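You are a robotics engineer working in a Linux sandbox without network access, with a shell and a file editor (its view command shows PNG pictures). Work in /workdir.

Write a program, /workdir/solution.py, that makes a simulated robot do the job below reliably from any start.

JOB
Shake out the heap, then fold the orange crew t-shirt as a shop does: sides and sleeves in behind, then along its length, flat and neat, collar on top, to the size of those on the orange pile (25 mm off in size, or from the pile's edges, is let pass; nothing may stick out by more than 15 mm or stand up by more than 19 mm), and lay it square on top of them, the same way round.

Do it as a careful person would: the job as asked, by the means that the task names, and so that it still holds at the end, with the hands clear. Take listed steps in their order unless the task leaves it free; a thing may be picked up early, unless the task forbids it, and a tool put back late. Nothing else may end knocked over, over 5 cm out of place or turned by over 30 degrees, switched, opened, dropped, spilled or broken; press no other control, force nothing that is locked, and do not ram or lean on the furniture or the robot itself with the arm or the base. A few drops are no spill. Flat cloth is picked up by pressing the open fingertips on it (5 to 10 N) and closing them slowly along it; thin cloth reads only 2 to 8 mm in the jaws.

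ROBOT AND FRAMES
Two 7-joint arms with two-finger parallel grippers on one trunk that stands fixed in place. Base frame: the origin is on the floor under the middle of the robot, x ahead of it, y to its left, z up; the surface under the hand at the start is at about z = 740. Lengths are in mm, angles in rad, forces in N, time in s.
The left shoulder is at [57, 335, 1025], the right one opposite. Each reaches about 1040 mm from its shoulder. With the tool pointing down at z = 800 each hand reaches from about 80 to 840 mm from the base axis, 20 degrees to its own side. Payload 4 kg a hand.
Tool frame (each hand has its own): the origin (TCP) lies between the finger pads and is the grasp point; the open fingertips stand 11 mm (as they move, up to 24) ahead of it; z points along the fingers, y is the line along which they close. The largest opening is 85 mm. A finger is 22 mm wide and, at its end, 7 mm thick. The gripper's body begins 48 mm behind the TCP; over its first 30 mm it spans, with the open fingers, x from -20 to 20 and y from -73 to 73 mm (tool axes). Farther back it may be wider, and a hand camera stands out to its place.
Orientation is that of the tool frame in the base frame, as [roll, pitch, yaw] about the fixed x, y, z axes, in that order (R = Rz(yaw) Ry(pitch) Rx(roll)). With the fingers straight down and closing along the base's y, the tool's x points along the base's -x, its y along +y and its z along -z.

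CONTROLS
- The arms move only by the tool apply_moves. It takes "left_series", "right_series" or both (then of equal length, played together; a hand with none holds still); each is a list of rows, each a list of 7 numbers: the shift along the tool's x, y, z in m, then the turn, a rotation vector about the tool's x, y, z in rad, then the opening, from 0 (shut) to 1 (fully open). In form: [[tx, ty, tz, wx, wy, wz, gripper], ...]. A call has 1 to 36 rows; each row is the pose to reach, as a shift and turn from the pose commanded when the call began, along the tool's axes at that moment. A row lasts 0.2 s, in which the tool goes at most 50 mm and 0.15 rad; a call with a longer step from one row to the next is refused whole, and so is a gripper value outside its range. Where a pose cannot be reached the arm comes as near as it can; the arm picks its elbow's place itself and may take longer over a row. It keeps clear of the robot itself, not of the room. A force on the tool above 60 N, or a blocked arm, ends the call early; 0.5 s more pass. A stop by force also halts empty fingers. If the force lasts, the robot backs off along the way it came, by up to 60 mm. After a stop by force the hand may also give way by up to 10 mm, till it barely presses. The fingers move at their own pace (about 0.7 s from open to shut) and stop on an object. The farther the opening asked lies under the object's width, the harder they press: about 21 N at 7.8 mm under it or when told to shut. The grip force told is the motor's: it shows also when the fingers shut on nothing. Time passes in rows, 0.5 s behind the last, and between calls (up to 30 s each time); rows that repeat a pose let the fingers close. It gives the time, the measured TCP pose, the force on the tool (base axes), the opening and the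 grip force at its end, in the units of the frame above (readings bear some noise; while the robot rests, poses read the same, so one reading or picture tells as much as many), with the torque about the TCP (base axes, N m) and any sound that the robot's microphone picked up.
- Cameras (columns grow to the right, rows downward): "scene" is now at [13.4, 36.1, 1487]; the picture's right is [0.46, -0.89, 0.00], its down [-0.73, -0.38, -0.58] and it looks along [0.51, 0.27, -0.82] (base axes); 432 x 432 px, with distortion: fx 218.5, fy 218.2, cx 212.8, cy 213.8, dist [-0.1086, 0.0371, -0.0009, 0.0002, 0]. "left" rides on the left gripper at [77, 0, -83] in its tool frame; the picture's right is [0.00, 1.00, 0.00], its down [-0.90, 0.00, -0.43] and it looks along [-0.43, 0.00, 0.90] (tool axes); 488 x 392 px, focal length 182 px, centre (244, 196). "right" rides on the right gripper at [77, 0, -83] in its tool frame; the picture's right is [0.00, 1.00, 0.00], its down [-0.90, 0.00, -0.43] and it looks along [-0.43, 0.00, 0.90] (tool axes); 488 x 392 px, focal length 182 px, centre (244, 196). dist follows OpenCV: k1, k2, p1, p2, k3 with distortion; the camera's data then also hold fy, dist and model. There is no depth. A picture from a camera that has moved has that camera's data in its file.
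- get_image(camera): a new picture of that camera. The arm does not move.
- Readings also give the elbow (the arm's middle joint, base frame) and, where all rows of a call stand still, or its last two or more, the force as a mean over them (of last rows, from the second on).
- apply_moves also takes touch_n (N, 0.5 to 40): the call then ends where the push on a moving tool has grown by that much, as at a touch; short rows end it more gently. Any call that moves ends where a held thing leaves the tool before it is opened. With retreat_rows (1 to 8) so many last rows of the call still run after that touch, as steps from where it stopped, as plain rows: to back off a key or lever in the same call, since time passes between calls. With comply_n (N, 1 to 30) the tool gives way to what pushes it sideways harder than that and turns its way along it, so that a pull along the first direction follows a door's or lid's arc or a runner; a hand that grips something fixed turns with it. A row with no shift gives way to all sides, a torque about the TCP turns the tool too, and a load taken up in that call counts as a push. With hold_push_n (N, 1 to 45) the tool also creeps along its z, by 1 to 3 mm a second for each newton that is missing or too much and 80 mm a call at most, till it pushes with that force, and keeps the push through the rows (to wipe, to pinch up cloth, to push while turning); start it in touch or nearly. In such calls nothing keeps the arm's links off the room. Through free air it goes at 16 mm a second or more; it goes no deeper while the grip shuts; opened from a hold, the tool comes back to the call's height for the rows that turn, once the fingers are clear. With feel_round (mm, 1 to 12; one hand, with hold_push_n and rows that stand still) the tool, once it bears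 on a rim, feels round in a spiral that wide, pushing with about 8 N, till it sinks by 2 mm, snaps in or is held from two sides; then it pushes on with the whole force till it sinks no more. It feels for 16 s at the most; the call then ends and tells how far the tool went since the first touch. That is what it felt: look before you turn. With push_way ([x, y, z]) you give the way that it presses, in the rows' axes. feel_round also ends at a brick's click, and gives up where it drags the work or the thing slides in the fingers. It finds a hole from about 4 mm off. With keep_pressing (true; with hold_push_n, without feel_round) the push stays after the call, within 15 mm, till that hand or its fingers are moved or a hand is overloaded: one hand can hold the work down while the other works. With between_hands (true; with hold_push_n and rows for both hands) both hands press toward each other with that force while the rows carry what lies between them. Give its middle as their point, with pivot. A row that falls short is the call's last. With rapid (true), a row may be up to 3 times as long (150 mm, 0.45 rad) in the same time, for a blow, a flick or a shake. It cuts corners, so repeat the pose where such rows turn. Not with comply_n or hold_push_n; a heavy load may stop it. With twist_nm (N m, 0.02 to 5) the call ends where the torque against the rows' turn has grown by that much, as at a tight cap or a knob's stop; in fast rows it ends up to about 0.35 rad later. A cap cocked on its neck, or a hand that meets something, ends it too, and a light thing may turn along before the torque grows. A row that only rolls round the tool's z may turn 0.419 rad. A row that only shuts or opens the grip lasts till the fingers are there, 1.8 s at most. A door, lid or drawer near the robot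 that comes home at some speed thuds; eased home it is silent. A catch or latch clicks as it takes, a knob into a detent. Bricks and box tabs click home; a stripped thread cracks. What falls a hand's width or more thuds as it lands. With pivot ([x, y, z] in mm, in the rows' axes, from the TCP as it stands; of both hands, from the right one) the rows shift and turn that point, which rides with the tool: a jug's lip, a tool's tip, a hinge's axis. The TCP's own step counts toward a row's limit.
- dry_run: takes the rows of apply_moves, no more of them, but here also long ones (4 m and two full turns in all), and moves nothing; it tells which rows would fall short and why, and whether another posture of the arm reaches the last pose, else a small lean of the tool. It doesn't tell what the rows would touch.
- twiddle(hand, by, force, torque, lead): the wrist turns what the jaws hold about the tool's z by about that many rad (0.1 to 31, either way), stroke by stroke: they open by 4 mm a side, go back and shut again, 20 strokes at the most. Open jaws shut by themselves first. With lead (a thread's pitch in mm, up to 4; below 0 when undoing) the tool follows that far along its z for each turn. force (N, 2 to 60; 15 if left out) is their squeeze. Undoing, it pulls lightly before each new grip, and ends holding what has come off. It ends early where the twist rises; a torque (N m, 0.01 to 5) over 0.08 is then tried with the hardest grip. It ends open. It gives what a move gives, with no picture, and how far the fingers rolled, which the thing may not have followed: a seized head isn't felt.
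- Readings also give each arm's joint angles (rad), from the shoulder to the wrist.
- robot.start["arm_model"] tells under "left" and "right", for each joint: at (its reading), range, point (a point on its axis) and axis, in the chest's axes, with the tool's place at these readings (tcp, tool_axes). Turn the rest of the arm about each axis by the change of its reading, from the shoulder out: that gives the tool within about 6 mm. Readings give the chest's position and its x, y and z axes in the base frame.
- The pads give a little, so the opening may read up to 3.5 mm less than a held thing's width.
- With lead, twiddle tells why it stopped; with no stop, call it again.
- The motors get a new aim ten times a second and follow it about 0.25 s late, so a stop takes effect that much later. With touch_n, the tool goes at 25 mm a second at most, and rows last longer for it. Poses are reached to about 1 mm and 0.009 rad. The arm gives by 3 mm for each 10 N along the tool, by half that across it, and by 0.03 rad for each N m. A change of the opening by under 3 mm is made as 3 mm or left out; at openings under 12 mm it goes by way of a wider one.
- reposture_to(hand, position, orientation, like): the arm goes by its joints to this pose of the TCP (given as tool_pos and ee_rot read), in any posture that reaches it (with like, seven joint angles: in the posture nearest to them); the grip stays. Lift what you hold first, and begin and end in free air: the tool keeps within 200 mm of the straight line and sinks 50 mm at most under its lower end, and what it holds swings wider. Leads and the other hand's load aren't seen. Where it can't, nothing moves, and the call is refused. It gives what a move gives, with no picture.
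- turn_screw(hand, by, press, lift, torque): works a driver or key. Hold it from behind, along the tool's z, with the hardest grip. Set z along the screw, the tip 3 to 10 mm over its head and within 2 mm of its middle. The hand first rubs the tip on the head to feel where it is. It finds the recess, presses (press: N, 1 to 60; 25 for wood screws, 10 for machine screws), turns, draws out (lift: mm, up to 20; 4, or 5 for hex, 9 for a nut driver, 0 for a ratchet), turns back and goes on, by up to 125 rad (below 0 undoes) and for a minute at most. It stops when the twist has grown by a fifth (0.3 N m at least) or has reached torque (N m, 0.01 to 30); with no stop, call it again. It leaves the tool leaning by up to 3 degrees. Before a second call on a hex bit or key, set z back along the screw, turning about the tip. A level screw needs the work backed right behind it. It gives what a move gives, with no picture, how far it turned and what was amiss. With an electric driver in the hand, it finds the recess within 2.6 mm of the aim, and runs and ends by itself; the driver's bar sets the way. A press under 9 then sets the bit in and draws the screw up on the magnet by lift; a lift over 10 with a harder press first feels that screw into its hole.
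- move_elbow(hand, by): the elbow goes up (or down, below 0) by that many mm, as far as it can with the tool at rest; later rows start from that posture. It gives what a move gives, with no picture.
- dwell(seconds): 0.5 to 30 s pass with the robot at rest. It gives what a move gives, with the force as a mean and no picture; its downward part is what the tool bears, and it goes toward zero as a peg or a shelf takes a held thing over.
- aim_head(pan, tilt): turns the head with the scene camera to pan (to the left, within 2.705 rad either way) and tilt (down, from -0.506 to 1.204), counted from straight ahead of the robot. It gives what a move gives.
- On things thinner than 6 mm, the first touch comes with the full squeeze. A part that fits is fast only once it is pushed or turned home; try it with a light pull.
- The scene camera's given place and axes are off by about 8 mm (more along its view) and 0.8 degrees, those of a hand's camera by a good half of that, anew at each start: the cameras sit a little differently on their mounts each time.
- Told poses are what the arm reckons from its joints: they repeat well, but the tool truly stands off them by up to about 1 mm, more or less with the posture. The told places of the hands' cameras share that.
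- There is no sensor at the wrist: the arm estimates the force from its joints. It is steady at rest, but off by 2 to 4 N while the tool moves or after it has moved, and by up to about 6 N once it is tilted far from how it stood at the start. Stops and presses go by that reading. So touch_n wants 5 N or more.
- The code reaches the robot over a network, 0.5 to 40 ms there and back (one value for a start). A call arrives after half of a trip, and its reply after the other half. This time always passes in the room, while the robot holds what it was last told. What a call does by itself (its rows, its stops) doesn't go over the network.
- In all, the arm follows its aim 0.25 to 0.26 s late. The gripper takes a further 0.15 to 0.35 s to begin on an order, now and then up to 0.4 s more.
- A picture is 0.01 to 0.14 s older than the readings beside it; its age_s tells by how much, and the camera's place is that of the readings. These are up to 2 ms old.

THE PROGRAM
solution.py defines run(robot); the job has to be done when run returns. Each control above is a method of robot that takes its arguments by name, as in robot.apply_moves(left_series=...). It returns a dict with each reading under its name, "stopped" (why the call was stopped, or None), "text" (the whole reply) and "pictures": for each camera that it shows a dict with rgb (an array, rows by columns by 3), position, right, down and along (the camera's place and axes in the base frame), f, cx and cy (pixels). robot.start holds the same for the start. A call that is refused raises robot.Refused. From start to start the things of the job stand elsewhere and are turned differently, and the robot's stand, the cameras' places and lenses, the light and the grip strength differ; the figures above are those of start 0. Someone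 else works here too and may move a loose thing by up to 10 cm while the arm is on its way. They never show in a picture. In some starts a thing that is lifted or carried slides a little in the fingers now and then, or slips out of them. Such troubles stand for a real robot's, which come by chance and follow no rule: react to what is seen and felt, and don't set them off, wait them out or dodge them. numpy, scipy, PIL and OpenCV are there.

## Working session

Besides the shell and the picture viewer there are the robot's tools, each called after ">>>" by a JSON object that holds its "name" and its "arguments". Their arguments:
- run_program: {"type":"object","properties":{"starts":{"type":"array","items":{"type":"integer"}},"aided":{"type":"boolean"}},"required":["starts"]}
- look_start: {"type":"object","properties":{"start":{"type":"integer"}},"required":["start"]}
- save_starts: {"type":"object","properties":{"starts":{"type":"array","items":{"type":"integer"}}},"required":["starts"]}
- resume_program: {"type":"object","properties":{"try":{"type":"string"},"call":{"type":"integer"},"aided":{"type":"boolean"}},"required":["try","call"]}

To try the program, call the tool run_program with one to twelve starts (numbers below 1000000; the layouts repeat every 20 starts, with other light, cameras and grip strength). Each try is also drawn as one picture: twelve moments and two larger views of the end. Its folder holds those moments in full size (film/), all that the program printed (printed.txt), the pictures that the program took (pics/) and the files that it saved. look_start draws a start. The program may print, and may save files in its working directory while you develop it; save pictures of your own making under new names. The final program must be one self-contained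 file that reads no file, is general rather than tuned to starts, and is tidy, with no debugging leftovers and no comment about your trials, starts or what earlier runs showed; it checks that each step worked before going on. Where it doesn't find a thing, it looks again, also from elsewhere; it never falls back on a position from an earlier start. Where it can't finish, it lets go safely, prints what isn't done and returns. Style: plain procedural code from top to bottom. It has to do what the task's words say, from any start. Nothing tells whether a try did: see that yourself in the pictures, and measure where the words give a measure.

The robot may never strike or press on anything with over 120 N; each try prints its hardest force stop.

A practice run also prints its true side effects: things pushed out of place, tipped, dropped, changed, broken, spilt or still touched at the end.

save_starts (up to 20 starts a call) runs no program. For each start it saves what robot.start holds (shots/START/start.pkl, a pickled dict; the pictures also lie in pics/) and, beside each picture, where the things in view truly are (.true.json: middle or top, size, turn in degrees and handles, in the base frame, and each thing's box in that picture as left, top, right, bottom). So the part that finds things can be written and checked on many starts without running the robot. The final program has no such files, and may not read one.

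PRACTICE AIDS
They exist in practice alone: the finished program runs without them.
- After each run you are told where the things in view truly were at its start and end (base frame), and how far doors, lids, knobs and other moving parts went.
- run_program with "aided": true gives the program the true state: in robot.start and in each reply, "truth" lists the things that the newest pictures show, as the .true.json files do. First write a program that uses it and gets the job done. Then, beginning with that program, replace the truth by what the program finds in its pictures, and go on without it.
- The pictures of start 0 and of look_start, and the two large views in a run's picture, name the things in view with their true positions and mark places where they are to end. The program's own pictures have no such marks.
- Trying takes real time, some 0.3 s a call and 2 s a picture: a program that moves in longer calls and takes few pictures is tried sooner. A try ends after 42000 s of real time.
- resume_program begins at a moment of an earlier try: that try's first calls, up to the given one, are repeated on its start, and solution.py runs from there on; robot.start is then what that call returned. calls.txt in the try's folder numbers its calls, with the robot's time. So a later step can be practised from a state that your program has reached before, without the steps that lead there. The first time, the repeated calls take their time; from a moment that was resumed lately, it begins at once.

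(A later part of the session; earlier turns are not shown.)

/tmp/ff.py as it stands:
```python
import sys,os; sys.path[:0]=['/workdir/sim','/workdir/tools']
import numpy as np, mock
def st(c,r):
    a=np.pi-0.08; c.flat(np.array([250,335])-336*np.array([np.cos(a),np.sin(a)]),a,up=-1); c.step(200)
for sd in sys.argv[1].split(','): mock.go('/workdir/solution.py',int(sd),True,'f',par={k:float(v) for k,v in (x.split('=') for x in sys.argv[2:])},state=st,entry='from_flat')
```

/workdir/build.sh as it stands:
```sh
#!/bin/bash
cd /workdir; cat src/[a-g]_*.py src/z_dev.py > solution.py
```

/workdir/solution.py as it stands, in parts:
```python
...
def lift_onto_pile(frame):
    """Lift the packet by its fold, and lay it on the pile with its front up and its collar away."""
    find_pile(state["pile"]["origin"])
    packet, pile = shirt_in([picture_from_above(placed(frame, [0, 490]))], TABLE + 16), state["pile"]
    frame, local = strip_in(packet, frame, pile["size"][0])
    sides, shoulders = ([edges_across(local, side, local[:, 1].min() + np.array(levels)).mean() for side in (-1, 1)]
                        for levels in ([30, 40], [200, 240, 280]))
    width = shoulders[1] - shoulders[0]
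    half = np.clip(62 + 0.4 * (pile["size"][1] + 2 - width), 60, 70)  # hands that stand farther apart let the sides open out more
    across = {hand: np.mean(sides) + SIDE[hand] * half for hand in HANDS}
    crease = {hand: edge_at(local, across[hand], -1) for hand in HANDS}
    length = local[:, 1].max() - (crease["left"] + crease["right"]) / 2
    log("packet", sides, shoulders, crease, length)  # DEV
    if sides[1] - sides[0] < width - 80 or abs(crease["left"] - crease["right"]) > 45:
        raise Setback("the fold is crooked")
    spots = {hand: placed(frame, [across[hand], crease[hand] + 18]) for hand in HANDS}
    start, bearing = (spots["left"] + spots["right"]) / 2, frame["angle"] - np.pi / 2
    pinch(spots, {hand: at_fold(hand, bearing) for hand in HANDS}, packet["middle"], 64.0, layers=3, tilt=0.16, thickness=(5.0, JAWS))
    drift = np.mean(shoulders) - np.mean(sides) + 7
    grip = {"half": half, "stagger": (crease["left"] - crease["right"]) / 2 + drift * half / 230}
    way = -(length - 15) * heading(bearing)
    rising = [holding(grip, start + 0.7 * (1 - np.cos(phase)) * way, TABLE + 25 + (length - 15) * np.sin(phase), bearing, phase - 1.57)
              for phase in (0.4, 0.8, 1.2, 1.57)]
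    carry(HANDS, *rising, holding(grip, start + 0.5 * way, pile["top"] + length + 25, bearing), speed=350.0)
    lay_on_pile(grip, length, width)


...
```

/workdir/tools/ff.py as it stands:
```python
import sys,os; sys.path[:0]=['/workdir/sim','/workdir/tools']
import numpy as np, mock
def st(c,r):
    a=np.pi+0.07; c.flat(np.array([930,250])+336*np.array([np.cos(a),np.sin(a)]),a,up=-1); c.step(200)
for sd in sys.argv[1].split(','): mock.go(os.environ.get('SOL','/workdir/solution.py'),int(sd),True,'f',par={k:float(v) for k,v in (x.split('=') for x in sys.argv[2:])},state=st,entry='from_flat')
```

```bash
cd /workdir && for d in runs/018_start222 runs/020_start248; do echo == $d; awk '/ flap /{f=1} f' $d/log.txt | cut -c1-230 | head -32; ls $d/film; done; cat tools/stage.py | head -40
```

```text
== runs/018_start222
58.1 flap 210 483
58.1 pinch [441,402] 0 0
61.5   . press_and_shut<pinch_flap 9 | l [442,403,772] F[1, 2, -2] w25.1 lag1 q[-0.3, 0.6, -0.1, 2.0, 0.2, 0.5, -1.5]  t3875
63.0   . press_and_shut<pinch_flap 2 | l [442,403,770] F[2, 2, 0] w3.5 lag1 q[-0.3, 0.6, -0.1, 2.0, 0.2, 0.5, -1.5]  t3990
64.3   . press_and_shut<pinch_flap 4 | l [442,402,795] F[2, 0, -2] w3.5 lag1 q[-0.3, 0.6, -0.1, 2.0, 0.1, 0.5, -1.4]  t4090
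67.6   . swing_over<open_flap 14 | l [910,93,808] F[2, 3, 0] w0.0 lag2 q[0.2, 1.3, -0.4, 0.6, 0.6, 0.7, -0.2] stopped in row 14 (left hand): the held thing left the tool; the commanded pose is now the measured one t4298
67.6 SETBACK a move was stopped: stopped in row 14 (left hand): the held thing left the tool; the commanded pose is now the measured one
70.3   . let_go<free_hands 4 | l [910,92,907] F[2, 2, 1] w40.0 lag2 q[0.2, 1.2, -0.5, 0.5, 0.5, 0.9, -0.1]  t4424
74.5   . take_lowest_point<lay_from_far_ends 11 | l [520,640,1080] F[2, 3, 0] w40.0 lag0 q[-0.8, 0.5, -0.4, 1.1, 0.2, 1.4, -0.1] | r [452,256,1545] F[1, 1, 2] w5.7 lag2 q[0.9, 0.3, -0.1, 0.9, 0.1, 0.4, -0.1]  t4645
78.1   . shake<take_lowest_point 6 | r [452,257,1545] F[0, 2, 3] w5.7 lag2 q[0.9, 0.3, -0.2, 0.9, 0.2, 0.4, -0.1]  t4833
78.1   pic scene {centre=[475,288,1194] corners=[[419,217,1214],[525,222,1039],[568,352,973],[421,353,987]] top_z=1574 own_corners=[[483,237,819],[536,265,1050],[458,286,1526],[429,354,935]] lies_open=0.06 neck=[433,228,1283]}
78.1 hang right 697
81.2   . take_lowest_point<lay_from_far_ends 12 | l [476,211,1033] F[2, 2, -2] w84.8 lag1 q[-0.5, 0.1, -0.8, 1.9, 0.1, 0.7, -0.1] | r [833,82,1261] F[2, 1, 3] w5.7 lag2 q[0.5, 0.7, 0.0, 1.1, 0.1, -0.1, -0.1]  t5019
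81.2   pic left {centre=[816,125,926] corners=[[590,105,748],[923,18,767],[873,201,769],[562,188,750]] top_z=1288 own_corners=[[562,188,750],[923,18,767],[851,104,1241],[743,257,749]] lies_open=0.15 neck=[790,70,1000]}
81.2 trail 277 700
83.4   . take_lowest_point<lay_from_far_ends 6 | l [476,211,1033] F[1, 2, -2] w84.8 lag1 q[0.2, 0.3, -0.1, 1.5, 0.0, 1.3, -1.5]  t5115
83.4 pinch {left=[592,181]} 50 0
85.6   . press_and_shut<pinch 8 | l [592,181,764] F[2, 2, 1] w50.5 lag1 q[0.6, 0.9, 0.6, 1.5, -0.6, 0.9, -2.3]  t5221
87.2   . press_and_shut<pinch 2 | l [593,181,767] F[0, 3, 4] w4.9 lag3 q[0.6, 0.9, 0.6, 1.5, -0.6, 0.9, -2.3]  t5304
88.6   . press_and_shut<pinch 4 | l [592,181,788] F[2, 2, 0] w4.9 lag1 q[0.6, 0.9, 0.6, 1.5, -0.5, 0.9, -2.3]  t5376
92.6   . raise_between<lay_from_far_ends 11 | l [521,647,1440] F[4, 2, 1] w4.3 lag1 q[-0.0, -0.1, 0.5, 1.3, 0.1, 0.8, -1.0] | r [522,7.50,1438] F[0, 1, 4] w5.7 lag1 q[0.8, -0.0, 0.2, 1.2, 0.0, 0.8, -0.6]  t5595
94.7   . raise_between<lay_from_far_ends 4 | l [522,685,1439] F[3, 0, 2] w4.3 lag1 q[-0.1, -0.0, 0.6, 1.2, -0.0, 0.7, -0.9] | r [521,-32,1441] F[1, 3, 2] w5.7 lag1 q[0.8, -0.1, 0.2, 1.2, 0.0, 0.8, -0.6]  t5709
94.7 span 640 720 719
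97.1   . raise_between<lay_from_far_ends 9 | l [522,686,1440] F[3, 0, 0] w4.1 lag1 q[-0.1, -0.0, 0.6, 1.2, -0.0, 0.7, -0.9] | r [522,-30,1437] F[0, 2, 2] w5.7 lag3 q[0.7, -0.1, 0.1, 1.2, 0.0, 0.8, -0.6]  t5860
97.1   pic scene {centre=[560,299,1292] corners=[[525,719,1451],[526,-30,1438],[569,-24,1435],[534,719,1443]] top_z=1454 own_corners=[[525,719,1451],[552,380,1124],[531,-2.00,1418],[567,431,1003]] lies_open=0.15 neck=[610,96,1178]
97.1 depth 394
99.5   . lay_down<lay_from_far_ends 9 | l [364,813,1191] F[2, 0, -1] w3.5 lag1 q[-0.5, 0.3, 0.8, 1.2, -0.4, 1.3, -0.1] | r [226,113,1193] F[1, 2, -2] w5.7 lag1 q[1.1, 0.2, -0.1, 1.1, 0.0, 1.6, -1.4]  t5991
99.5 lay
99.5   pic scene {centre=[303,426,1023] corners=[[194,124,1169],[256,108,1166],[373,847,1188],[373,847,1188]] top_z=1189 own_corners=[[373,847,1188],[320,504,859],[214,133,1166],[309,570,741]] lies_open=0.13 neck=[295,222,892]}
102.6   . lay_down<lay_from_far_ends 12 | l [817,516,792] F[-1, 1, -2] w3.5 lag2 q[-0.0, 1.3, 0.6, 0.5, -0.5, 1.2, -0.6] | r [368,-40,825] F[-1, 2, 0] w5.1 lag2 q[0.7, 0.6, -0.0, 1.9, 0.0, 0.7, -1.4]  t6179
103.3   . spread_out<lay_down 1 | l [818,515,773] F[1, 2, 1] w3.5 lag3 q[-0.0, 1.3, 0.6, 0.6, -0.5, 1.1, -0.6]  t6221
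105.4   . spread_out<lay_down 4 | l [817,516,869] F[2, 1, 1] w52.1 lag2 q[-0.1, 1.2, 0.6, 0.4, -0.4, 1.3, -0.6]  t6338
00_0s.png
01_11s.png
02_22s.png
03_38s.png
04_44s.png
05_54s.png
06_64s.png
07_78s.png
08_83s.png
09_97s.png
10_105s.png
11_114s.png
== runs/020_start248
58.1 flap 210 485
58.1   pic scene {centre=[503,246,750] corners=[[242,236,741],[435,-88,807],[869,476,760],[373,552,754]] top_z=824 own_corners=[[862,479,750],[424,408,757],[388,-54,808],[360,528,744]] lies_open=0.58 neck=[277,164,742]}
58.1 pinch [440,394] 0 0
61.8   . press_and_shut<pinch_flap 9 | l [441,396,771] F[-2, -1, 2] w25.0 lag3 q[-0.3, 0.7, -0.2, 2.0, 0.3, 0.5, -1.6]  t3200
63.5   . press_and_shut<pinch_flap 2 | l [441,395,771] F[-1, -2, 1] w2.0 lag2 q[-0.3, 0.7, -0.2, 2.1, 0.3, 0.5, -1.6]  t3284
64.8   . press_and_shut<pinch_flap 4 | l [440,396,795] F[0, -1, 0] w2.0 lag2 q[-0.3, 0.6, -0.2, 2.0, 0.3, 0.5, -1.6]  t3352
65.7   . pinch_flap<open_flap 2 | l [469,376,816] F[-1, 0, 0] w2.0 lag1 q[-0.3, 0.6, -0.3, 1.9, 0.3, 0.6, -1.6]  t3402
65.7   pic scene {centre=[503,245,750] corners=[[242,236,741],[436,-88,807],[869,476,760],[374,551,754]] top_z=824 own_corners=[[862,479,750],[458,385,792],[388,-54,808],[360,528,744]] lies_open=0.58 neck=[277,163,742]}
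65.7 drawn 2.00 [-0.13,1.43,2.16,-0.45,1.03,1.36,0.72,1.92,1.20,0.65,0.64,0.09,0.92,0.26,1.19,0.45,0.64,-0.74,0.33,1.15] [1.67,1.11,0.80,0.69,0.54,0.25,0.14,-0.59,-0.56,-0.21,-0.64,-0.69,-0.74,-0.75,-0.34,-0.23,-0.00,-0.25,-0.22,-
68.0   . swing_over<open_flap 14 | l [814,146,953] F[0, -1, 0] w0.8 lag184 q[0.0, 1.0, -0.6, 0.9, 0.6, 0.9, -0.6] stopped in row 9 (left hand): the held thing left the tool; the commanded pose is now the measured one t3516
68.0 SETBACK a move was stopped: stopped in row 9 (left hand): the held thing left the tool; the commanded pose is now the measured one
71.1   . take_lowest_point<lay_from_far_ends 11 | l [520,640,1080] F[1, 0, -1] w0.8 lag0 q[-0.9, 0.5, -0.6, 1.1, 0.3, 1.4, -0.2] | r [453,256,1544] F[-1, -1, -3] w4.7 lag3 q[0.9, 0.2, -0.1, 0.9, 0.1, 0.4, -0.0]  t3683
73.9   . shake<take_lowest_point 6 | r [452,254,1545] F[1, -3, -2] w4.7 lag2 q[0.9, 0.2, -0.1, 0.9, 0.1, 0.4, -0.0]  t3814
73.9   pic scene {centre=[474,283,1191] corners=[[386,217,1362],[512,202,1009],[561,313,1049],[407,329,1004]] top_z=1578 own_corners=[[488,255,818],[536,313,1049],[461,270,1532],[431,341,930]] lies_open=0.06 neck=[405,235,1285]}
73.9 hang right 673
77.7   . take_lowest_point<lay_from_far_ends 12 | l [477,213,1033] F[0, -2, -2] w85.0 lag1 q[-0.7, 0.1, -1.0, 1.9, 0.2, 0.7, -0.2] | r [834,82,1237] F[-1, -2, -3] w4.7 lag2 q[0.5, 0.7, -0.0, 1.1, -0.1, -0.1, 0.1]  t4021
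77.7   pic left {centre=[799,135,908] corners=[[600,126,755],[781,44,1050],[907,127,764],[713,310,747]] top_z=1266 own_corners=[[604,240,742],[893,136,741],[849,91,1222],[700,282,758]] lies_open=0.15 neck=[792,71,975]}
77.7 trail 275 674
79.7   . take_lowest_point<lay_from_far_ends 6 | l [476,213,1033] F[-1, -1, -1] w85.0 lag1 q[0.2, 0.3, -0.1, 1.5, 0.0, 1.3, -1.5]  t4152
79.7 pinch {left=[611,222]} 50 0
81.8   . press_and_shut<pinch 8 | l [611,223,762] F[0, -2, 5] w50.7 lag1 q[0.4, 0.9, 0.4, 1.4, -0.4, 0.9, -2.4]  t4293
83.2   . press_and_shut<pinch 2 | l [612,222,766] F[0, -2, 4] w5.5 lag2 q[0.4, 0.9, 0.4, 1.4, -0.4, 0.9, -2.4]  t4384
85.3   . press_and_shut<pinch 4 | l [611,222,788] F[-1, -2, -1] w4.7 lag1 q[0.4, 0.9, 0.4, 1.4, -0.4, 0.9, -2.4]  t4506
89.3   . raise_between<lay_from_far_ends 10 | l [521,635,1440] F[4, 2, -1] w4.3 lag1 q[-0.2, -0.1, 0.3, 1.2, 0.0, 0.8, -1.0] | r [523,20,1438] F[-2, 0, 0] w4.7 lag1 q[0.9, -0.0, 0.3, 1.2, 0.0, 0.7, -0.7]  t4801
91.8   . raise_between<lay_from_far_ends 6 | l [522,686,1438] F[3, -2, -1] w4.3 lag1 q[-0.3, -0.0, 0.4, 1.3, -0.0, 0.7, -0.9] | r [523,-32,1439] F[-1, 2, 0] w4.7 lag1 q[0.9, -0.1, 0.3, 1.2, 0.0, 0.8, -0.6]  t4969
91.8 span 614 720 719
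94.6   . raise_between<lay_from_far_ends 11 | l [522,686,1440] F[3, 0, 0] w4.3 lag1 q[-0.3, -0.0, 0.4, 1.2, -0.0, 0.7, -0.9] | r [521,-31,1439] F[-3, 0, -3] w4.7 lag1 q[0.8, -0.1, 0.2, 1.2, 0.0, 0.8, -0.6]  t5149
94.6   pic scene {centre=[560,315,1311] corners=[[522,707,1446],[526,-32,1441],[566,-28,1441],[541,706,1431]] top_z=1460 own_corners=[[537,706,1436],[534,408,1152],[528,-17,1423],[560,464,1041]] lies_open=0.15 neck=[575,114,1187]}
94.6 depth 374
97.0   . lay_down<lay_from_far_ends 9 | l [364,814,1172] F[3, -1, -2] w4.3 lag2 q[-0.6, 0.3, 0.6, 1.2, -0.3, 1.3, -0.2] | r [227,113,1172] F[1, 3, -1] w4.3 lag1 q[1.2, 0.3, 0.0, 1.1, 0.0, 1.6, -1.4]  t5303
97.0 lay
97.0   pic scene {centre=[308,443,1021] corners=[[206,120,1143],[257,102,1138],[373,838,1158],[367,835,1171]] top_z=1172 own_corners=[[370,829,1154],[315,542,869],[217,120,1153],[315,606,758]] lies_open=0.14 neck=[289,248,878]}
00_0s.png
01_11s.png
02_24s.png
03_36s.png
04_45s.png
05_55s.png
06_63s.png
07_71s.png
08_80s.png
09_92s.png
10_103s.png
11_111s.png
"""stage.py NAME COLS N x0 x1 y0 y1 res DIR... : ortho crop of the N-th left picture after the first diagonal look"""
import sys,glob,re,os; sys.path[:0]=['/workdir/tools']
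import numpy as np, cv2, vz
def pics(d):
    """pictures in order with the log line before and after"""
    L=open(d+'/log.txt').read().split('\n'); fs=sorted(glob.glob(d+'/pics/*.png'))[3:]; out=[]; k=0
    for i,l in enumerate(L):
        if re.match(r'[\d.]+   pic ',l) and k<len(fs):
            who=[x for x in L[:i] if '   . ' in x][-1].split()[2]
            out.append((fs[k],who,l)); k+=1
    return out
if __name__=='__main__':
    n,c,who,cam,idx=sys.argv[1],int(sys.argv[2]),sys.argv[3],sys.argv[4],int(sys.argv[5]); x0,x1,y0,y1,res,z=map(float,sys.argv[6:12]); ims=[]
    for d in sys.argv[12:]:
        if not os.path.exists(d+'/film.png'): continue
        f=[f for f,w,l in pics(d) if re.search(who,w) and f.endswith(cam+'.png')]
        if not -len(f)<=idx<len(f): continue
        f=f[idx]; im=vz.ortho(vz.load(f),z,x0,x1,y0,y1,res,True).copy()
        cv2.putText(im,f.split('start')[-1].replace('/pics',''),(30,26),0,.5,(255,255,255)); ims.append(im)
    while len(ims)%c: ims.append(ims[0]*0)
    vz.save(np.vstack([np.hstack(ims[i:i+c]) for i in range(0,len(ims),c)]),n)
```

```bash
cd /workdir && (TL=5 timeout 500 python3 sim/mock.py solution.py 1 > /tmp/m1.txt 2>&1 &) ; sed 's/width - 80/width - 180/' solution.py > /tmp/x.py && SOL=/tmp/x.py timeout 560 python3 tools/ff.py 2 2>&1 | tail -5; tail -3 /tmp/m1.txt; grep -E " (camera|pile|hem|short|packet|END|SETBACK) " local/m_1/log.txt local/f_2/log.txt | cut -c1-200
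```

```text
local/m_1/log.txt:6.0 pile {origin=[659,-254] angle=0.23 size=[351,271] top=779}
local/m_1/log.txt:8.0 camera -0.01 94028 93548
local/m_1/log.txt:8.9 pile {origin=[658,-254] angle=0.23 size=[347,269] top=779}
local/f_2/log.txt:6.0 pile {origin=[647,-304] angle=0.26 size=[352,273] top=779}
local/f_2/log.txt:8.0 camera -0.02 95064 94729
local/f_2/log.txt:8.9 pile {origin=[647,-304] angle=0.26 size=[347,269] top=779}
local/f_2/log.txt:17.6 short {left=6.21 right=-4.32} -2.60 [4.50,5.46,6.63,6.07,nan,nan,nan,nan,nan,nan,nan,-4.66,-6.51,-7.08,-9]
local/f_2/log.txt:28.6 short {left=9 right=12} 7.63 [10,10,7.30,7.94,8,8,6.88,2.87,5.08,7.66,11,13,16,17,17]
local/f_2/log.txt:30.3 short {left=0.89 right=1.95} 7.84 [1.60,1.12,2.60,-0.35,-0.92,-2.27,-3.20,-5.28,-2.74,-0.37,2.08,2.99,5.65,6.95,7.49]
local/f_2/log.txt:34.4 hem 6.55 [-139,92] 325 136 -58
local/f_2/log.txt:53.2 short -16 [7.90,12,-21] [-35,549] 60 [nan,nan,nan,nan,nan,nan,-14,-19,-11,6.26]
local/f_2/log.txt:56.5 short 25 [3.32,21,14] [-35,521] 60 [nan,nan,nan,nan,nan,nan,20,24,32,36]
local/f_2/log.txt:59.2 short -19 [7.97,13,-24] [-35,565] 60 [nan,nan,nan,nan,nan,nan,-19,-20,-12,1.29]
local/f_2/log.txt:62.5 short 24 [-14,-3.58,29] [-35,531] 60 [nan,nan,nan,nan,nan,19,25,32,27,7.36]
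local/f_2/log.txt:66.3 pile {origin=[647,-304] angle=0.26 size=[348,269] top=779}
local/f_2/log.txt:67.8 packet [-115,92] [-140,150] {left=310 right=290} 364
local/f_2/log.txt:147.9 END 6.00 [122,-2.76,-5.80,150]
```

```bash
cd /workdir && ./build.sh && mkdir -p old/b021 && cp src/*.py old/b021/ && python3 -m pyflakes solution.py 2>/dev/null | head
```

```text
(no output)
```

>>> {"name": "run_program", "arguments": {"starts": [252,253,254,265,266,267,255,256,257,258,259,223], "aided": true}}

```text
start 252: the simulator could not run this start; take another

start 253: the program ran to its end; ended at 203 s after 125 calls; force stops 0; side effects: none; picture: runs/021_start253/film.png
truly, at the start (base frame, mm): orange crew t-shirt middle [463.0, 208.0, 784.0], its own corners (two of the hem, then the upper outer ends) [[557.0, 215.0, 743.0], [453.0, 189.0, 742.0], [544.0, 333.0, 752.0], [532.0, 148.0, 741.0]], the middle of its top edge [354.0, 239.0, 744.0], 12% lying open
truly, at the end (base frame, mm): orange crew t-shirt middle [651.0, -323.0, 790.0], its own corners (two of the hem, then the upper outer ends) [[766.0, -245.0, 781.0], [777.0, -371.0, 784.0], [743.0, -336.0, 798.0], [748.0, -309.0, 785.0]], the middle of its top edge [840.0, -285.0, 781.0], 31% lying open; leaf basket middle [535.0, -625.0, 776.0], turned 90.0 degrees; coarse screen middle [665.0, -642.0, 784.0], turned -90.0 degrees; downspout adapter middle [540.0, -535.0, 761.0], turned -90.0 degrees; weir plate middle [665.0, -600.0, 784.0], turned -90.0 degrees; fine screen middle [665.0, -558.0, 784.0], turned -90.0 degrees; filter lid middle [690.0, -860.0, 803.0], turned -90.0 degrees; folded crew t-shirt middle [677.0, -324.0, 769.0], turned -83.0 degrees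; folded crew t-shirt middle [692.0, -311.0, 749.0], turned -86.0 degrees
The shirt lies folded on the pile, at most 23 mm beyond its edges and 9 mm uneven.

start 254: the program ran to its end; ended at 187 s after 122 calls; force stops 0; side effects: none; picture: runs/021_start254/film.png
truly, at the start (base frame, mm): orange crew t-shirt middle [463.0, 208.0, 784.0], its own corners (two of the hem, then the upper outer ends) [[557.0, 215.0, 743.0], [453.0, 189.0, 742.0], [544.0, 333.0, 752.0], [532.0, 148.0, 741.0]], the middle of its top edge [354.0, 239.0, 744.0], 12% lying open; folded crew t-shirt middle [570.0, -187.0, 769.0], turned -100.0 degrees
truly, at the end (base frame, mm): orange crew t-shirt middle [527.0, -178.0, 791.0], its own corners (two of the hem, then the upper outer ends) [[645.0, -163.0, 781.0], [640.0, -268.0, 781.0], [576.0, -235.0, 790.0], [634.0, -195.0, 781.0]], the middle of its top edge [717.0, -222.0, 781.0], 29% lying open; downspout adapter middle [540.0, -535.0, 761.0], turned -90.0 degrees; leaf basket middle [535.0, -625.0, 776.0], turned 90.0 degrees; fine screen middle [665.0, -558.0, 784.0], turned -90.0 degrees; weir plate middle [665.0, -600.0, 784.0], turned -90.0 degrees; coarse screen middle [665.0, -642.0, 784.0], turned -90.0 degrees; folded crew t-shirt middle [570.0, -187.0, 769.0], turned -100.0 degrees; folded crew t-shirt middle [586.0, -186.0, 749.0], turned -102.0 degrees
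The shirt lies folded on the pile, at most 29 mm beyond its edges and 11 mm uneven.
Not done: it does not lie as square and flat as asked.

start 265: the program ran to its end; ended at 204 s after 130 calls; force stops 0; side effects: none; picture: runs/021_start265/film.png
truly, at the start (base frame, mm): orange crew t-shirt middle [463.0, 207.0, 784.0], its own corners (two of the hem, then the upper outer ends) [[557.0, 215.0, 743.0], [453.0, 189.0, 742.0], [544.0, 333.0, 752.0], [532.0, 148.0, 741.0]], the middle of its top edge [354.0, 239.0, 744.0], 12% lying open
truly, at the end (base frame, mm): orange crew t-shirt middle [586.0, -201.0, 792.0], its own corners (two of the hem, then the upper outer ends) [[689.0, -70.0, 780.0], [701.0, -243.0, 781.0], [684.0, -157.0, 796.0], [631.0, -185.0, 784.0]], the middle of its top edge [778.0, -243.0, 781.0], 30% lying open; downspout adapter middle [540.0, -535.0, 761.0], turned -90.0 degrees; fine screen middle [665.0, -558.0, 784.0], turned -90.0 degrees; leaf basket middle [535.0, -625.0, 776.0], turned 90.0 degrees; weir plate middle [665.0, -600.0, 784.0], turned -90.0 degrees; coarse screen middle [665.0, -642.0, 784.0], turned -90.0 degrees; folded crew t-shirt middle [616.0, -204.0, 769.0], turned -93.0 degrees; folded crew t-shirt middle [633.0, -205.0, 749.0], turned -96.0 degrees; filter lid middle [690.0, -860.0, 803.0], turned -90.0 degrees
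The shirt lies folded on the pile, at most 27 mm beyond its edges and 9 mm uneven.
Not done: it does not lie as square and flat as asked.

start 266: the program ran to its end; ended at 161 s after 104 calls; force stops 0; side effects: none; picture: runs/021_start266/film.png
truly, at the start (base frame, mm): orange crew t-shirt middle [463.0, 208.0, 784.0], its own corners (two of the hem, then the upper outer ends) [[557.0, 215.0, 743.0], [453.0, 189.0, 742.0], [544.0, 333.0, 752.0], [532.0, 148.0, 741.0]], the middle of its top edge [354.0, 239.0, 744.0], 12% lying open; folded crew t-shirt middle [514.0, -188.0, 769.0], turned -105.0 degrees; folded crew t-shirt middle [529.0, -182.0, 749.0], turned -107.0 degrees
truly, at the end (base frame, mm): orange crew t-shirt middle [476.0, -174.0, 794.0], its own corners (two of the hem, then the upper outer ends) [[615.0, -165.0, 787.0], [623.0, -235.0, 782.0], [512.0, -227.0, 788.0], [534.0, -157.0, 785.0]], the middle of its top edge [650.0, -215.0, 781.0], 26% lying open
Once more, as a hand could not get to its place
Beginning anew, as the shirt is not to be seen on the table
Not done: the shirt is not folded and laid on the pile, as the shirt would not lie flat in the time.

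start 267: the program ran to its end; ended at 184 s after 123 calls; force stops 0; side effects: none; picture: runs/021_start267/film.png
truly, at the start (base frame, mm): orange crew t-shirt middle [463.0, 208.0, 784.0], its own corners (two of the hem, then the upper outer ends) [[557.0, 215.0, 743.0], [453.0, 189.0, 742.0], [544.0, 333.0, 752.0], [532.0, 148.0, 741.0]], the middle of its top edge [354.0, 239.0, 744.0], 12% lying open
truly, at the end (base frame, mm): orange crew t-shirt middle [547.0, -292.0, 792.0], its own corners (two of the hem, then the upper outer ends) [[669.0, -202.0, 781.0], [707.0, -344.0, 785.0], [590.0, -300.0, 792.0], [641.0, -305.0, 794.0]], the middle of its top edge [736.0, -306.0, 781.0], 29% lying open; leaf basket middle [535.0, -625.0, 776.0], turned 90.0 degrees; downspout adapter middle [540.0, -535.0, 761.0], turned -90.0 degrees; coarse screen middle [665.0, -642.0, 784.0], turned -90.0 degrees; fine screen middle [665.0, -558.0, 784.0], turned -90.0 degrees; weir plate middle [665.0, -600.0, 784.0], turned -90.0 degrees; filter lid middle [690.0, -860.0, 803.0], turned -90.0 degrees; folded crew t-shirt middle [574.0, -299.0, 769.0], turned -86.0 degrees; folded crew t-shirt middle [589.0, -291.0, 749.0], turned -89.0 degrees
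The shirt lies folded on the pile, at most 19 mm beyond its edges and 9 mm uneven.

start 255: the program ran to its end; ended at 199 s after 130 calls; force stops 0; side effects: none; picture: runs/021_start255/film.png
truly, at the start (base frame, mm): orange crew t-shirt middle [447.0, 253.0, 784.0], its own corners (two of the hem, then the upper outer ends) [[353.0, 245.0, 743.0], [457.0, 271.0, 742.0], [366.0, 128.0, 752.0], [378.0, 312.0, 741.0]], the middle of its top edge [556.0, 221.0, 744.0], 12% lying open; folded crew t-shirt middle [530.0, -202.0, 769.0], turned -91.0 degrees; folded crew t-shirt middle [547.0, -200.0, 749.0], turned -94.0 degrees
truly, at the end (base frame, mm): orange crew t-shirt middle [502.0, -198.0, 792.0], its own corners (two of the hem, then the upper outer ends) [[606.0, -205.0, 787.0], [625.0, -294.0, 787.0], [593.0, -242.0, 784.0], [626.0, -203.0, 783.0]], the middle of its top edge [695.0, -210.0, 781.0], 29% lying open; downspout adapter middle [540.0, -535.0, 761.0], turned -90.0 degrees; leaf basket middle [535.0, -625.0, 776.0], turned 90.0 degrees; fine screen middle [665.0, -558.0, 784.0], turned -90.0 degrees; weir plate middle [665.0, -600.0, 784.0], turned -90.0 degrees; coarse screen middle [665.0, -642.0, 784.0], turned -90.0 degrees; folded crew t-shirt middle [530.0, -202.0, 769.0], turned -91.0 degrees; folded crew t-shirt middle [546.0, -200.0, 749.0], turned -94.0 degrees
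The shirt lies folded on the pile, at most 20 mm beyond its edges and 6 mm uneven.

start 256: the program ran to its end; ended at 195 s after 127 calls; force stops 0; side effects: none; picture: runs/021_start256/film.png
truly, at the start (base frame, mm): orange crew t-shirt middle [447.0, 253.0, 784.0], its own corners (two of the hem, then the upper outer ends) [[353.0, 245.0, 743.0], [457.0, 271.0, 742.0], [366.0, 128.0, 752.0], [378.0, 312.0, 741.0]], the middle of its top edge [556.0, 221.0, 744.0], 12% lying open
truly, at the end (base frame, mm): orange crew t-shirt middle [540.0, -238.0, 792.0], its own corners (two of the hem, then the upper outer ends) [[701.0, -143.0, 784.0], [680.0, -324.0, 781.0], [627.0, -277.0, 790.0], [587.0, -313.0, 789.0]], the middle of its top edge [712.0, -286.0, 781.0], 28% lying open; downspout adapter middle [540.0, -535.0, 761.0], turned -90.0 degrees; leaf basket middle [535.0, -625.0, 776.0], turned 90.0 degrees; fine screen middle [665.0, -558.0, 784.0], turned -90.0 degrees; weir plate middle [665.0, -600.0, 784.0], turned -90.0 degrees; coarse screen middle [665.0, -642.0, 784.0], turned -90.0 degrees; folded crew t-shirt middle [555.0, -248.0, 769.0], turned -102.0 degrees; folded crew t-shirt middle [570.0, -244.0, 749.0], turned -105.0 degrees; filter lid middle [690.0, -860.0, 803.0], turned -90.0 degrees
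The shirt lies folded on the pile, at most 10 mm beyond its edges and 12 mm uneven.

start 257: the simulator could not run this start; take another

start 258: the program ran to its end; ended at 212 s after 132 calls; force stops 0; side effects: none; picture: runs/021_start258/film.png
truly, at the start (base frame, mm): orange crew t-shirt middle [446.0, 253.0, 784.0], its own corners (two of the hem, then the upper outer ends) [[353.0, 245.0, 743.0], [457.0, 271.0, 742.0], [366.0, 128.0, 752.0], [378.0, 312.0, 741.0]], the middle of its top edge [556.0, 221.0, 744.0], 12% lying open; folded crew t-shirt middle [549.0, -217.0, 769.0], turned -83.0 degrees; folded crew t-shirt middle [563.0, -204.0, 749.0], turned -86.0 degrees
truly, at the end (base frame, mm): orange crew t-shirt middle [519.0, -216.0, 792.0], its own corners (two of the hem, then the upper outer ends) [[638.0, -128.0, 783.0], [625.0, -277.0, 784.0], [623.0, -294.0, 795.0], [626.0, -222.0, 781.0]], the middle of its top edge [710.0, -192.0, 781.0], 29% lying open; downspout adapter middle [540.0, -535.0, 761.0], turned -90.0 degrees; leaf basket middle [535.0, -625.0, 776.0], turned 90.0 degrees; fine screen middle [665.0, -558.0, 784.0], turned -90.0 degrees; weir plate middle [665.0, -600.0, 784.0], turned -90.0 degrees; coarse screen middle [665.0, -642.0, 784.0], turned -90.0 degrees; folded crew t-shirt middle [549.0, -217.0, 769.0], turned -83.0 degrees; folded crew t-shirt middle [563.0, -204.0, 749.0], turned -86.0 degrees; filter lid middle [690.0, -860.0, 803.0], turned -90.0 degrees
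The shirt lies folded on the pile, at most 26 mm beyond its edges and 11 mm uneven.
Not done: it does not lie as square and flat as asked.

start 259: the program ran to its end; ended at 198 s after 124 calls; force stops 0; side effects: none; picture: runs/021_start259/film.png
truly, at the start (base frame, mm): orange crew t-shirt middle [447.0, 253.0, 784.0], its own corners (two of the hem, then the upper outer ends) [[353.0, 245.0, 743.0], [457.0, 271.0, 742.0], [366.0, 128.0, 752.0], [378.0, 312.0, 741.0]], the middle of its top edge [556.0, 221.0, 744.0], 12% lying open
truly, at the end (base frame, mm): orange crew t-shirt middle [555.0, -228.0, 791.0], its own corners (two of the hem, then the upper outer ends) [[687.0, -144.0, 783.0], [648.0, -307.0, 790.0], [656.0, -247.0, 792.0], [628.0, -237.0, 796.0]], the middle of its top edge [747.0, -216.0, 781.0], 30% lying open; downspout adapter middle [540.0, -535.0, 761.0], turned -90.0 degrees; leaf basket middle [535.0, -625.0, 776.0], turned 90.0 degrees; fine screen middle [665.0, -558.0, 784.0], turned -90.0 degrees; weir plate middle [665.0, -600.0, 784.0], turned -90.0 degrees; coarse screen middle [665.0, -642.0, 784.0], turned -90.0 degrees; folded crew t-shirt middle [599.0, -222.0, 769.0], turned -85.0 degrees; folded crew t-shirt middle [614.0, -212.0, 749.0], turned -88.0 degrees; filter lid middle [690.0, -860.0, 803.0], turned -90.0 degrees
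The shirt lies folded on the pile, at most 31 mm beyond its edges and 12 mm uneven.
Not done: it does not lie as square and flat as asked.

start 223: the program ran to its end; ended at 133 s after 86 calls; force stops 0; side effects: none; picture: runs/021_start223/film.png
truly, at the start (base frame, mm): orange crew t-shirt middle [447.0, 253.0, 784.0], its own corners (two of the hem, then the upper outer ends) [[353.0, 245.0, 743.0], [457.0, 271.0, 742.0], [366.0, 128.0, 752.0], [378.0, 312.0, 741.0]], the middle of its top edge [556.0, 221.0, 744.0], 12% lying open
truly, at the end (base frame, mm): orange crew t-shirt middle [476.0, 259.0, 748.0], its own corners (two of the hem, then the upper outer ends) [[821.0, 513.0, 742.0], [383.0, 427.0, 746.0], [442.0, -59.0, 763.0], [359.0, 525.0, 741.0]], the middle of its top edge [255.0, 168.0, 743.0], 54% lying open
Beginning anew, as the shirt did not open flat
Not done: the shirt is not folded and laid on the pile, as the shirt would not lie flat in the time.
```

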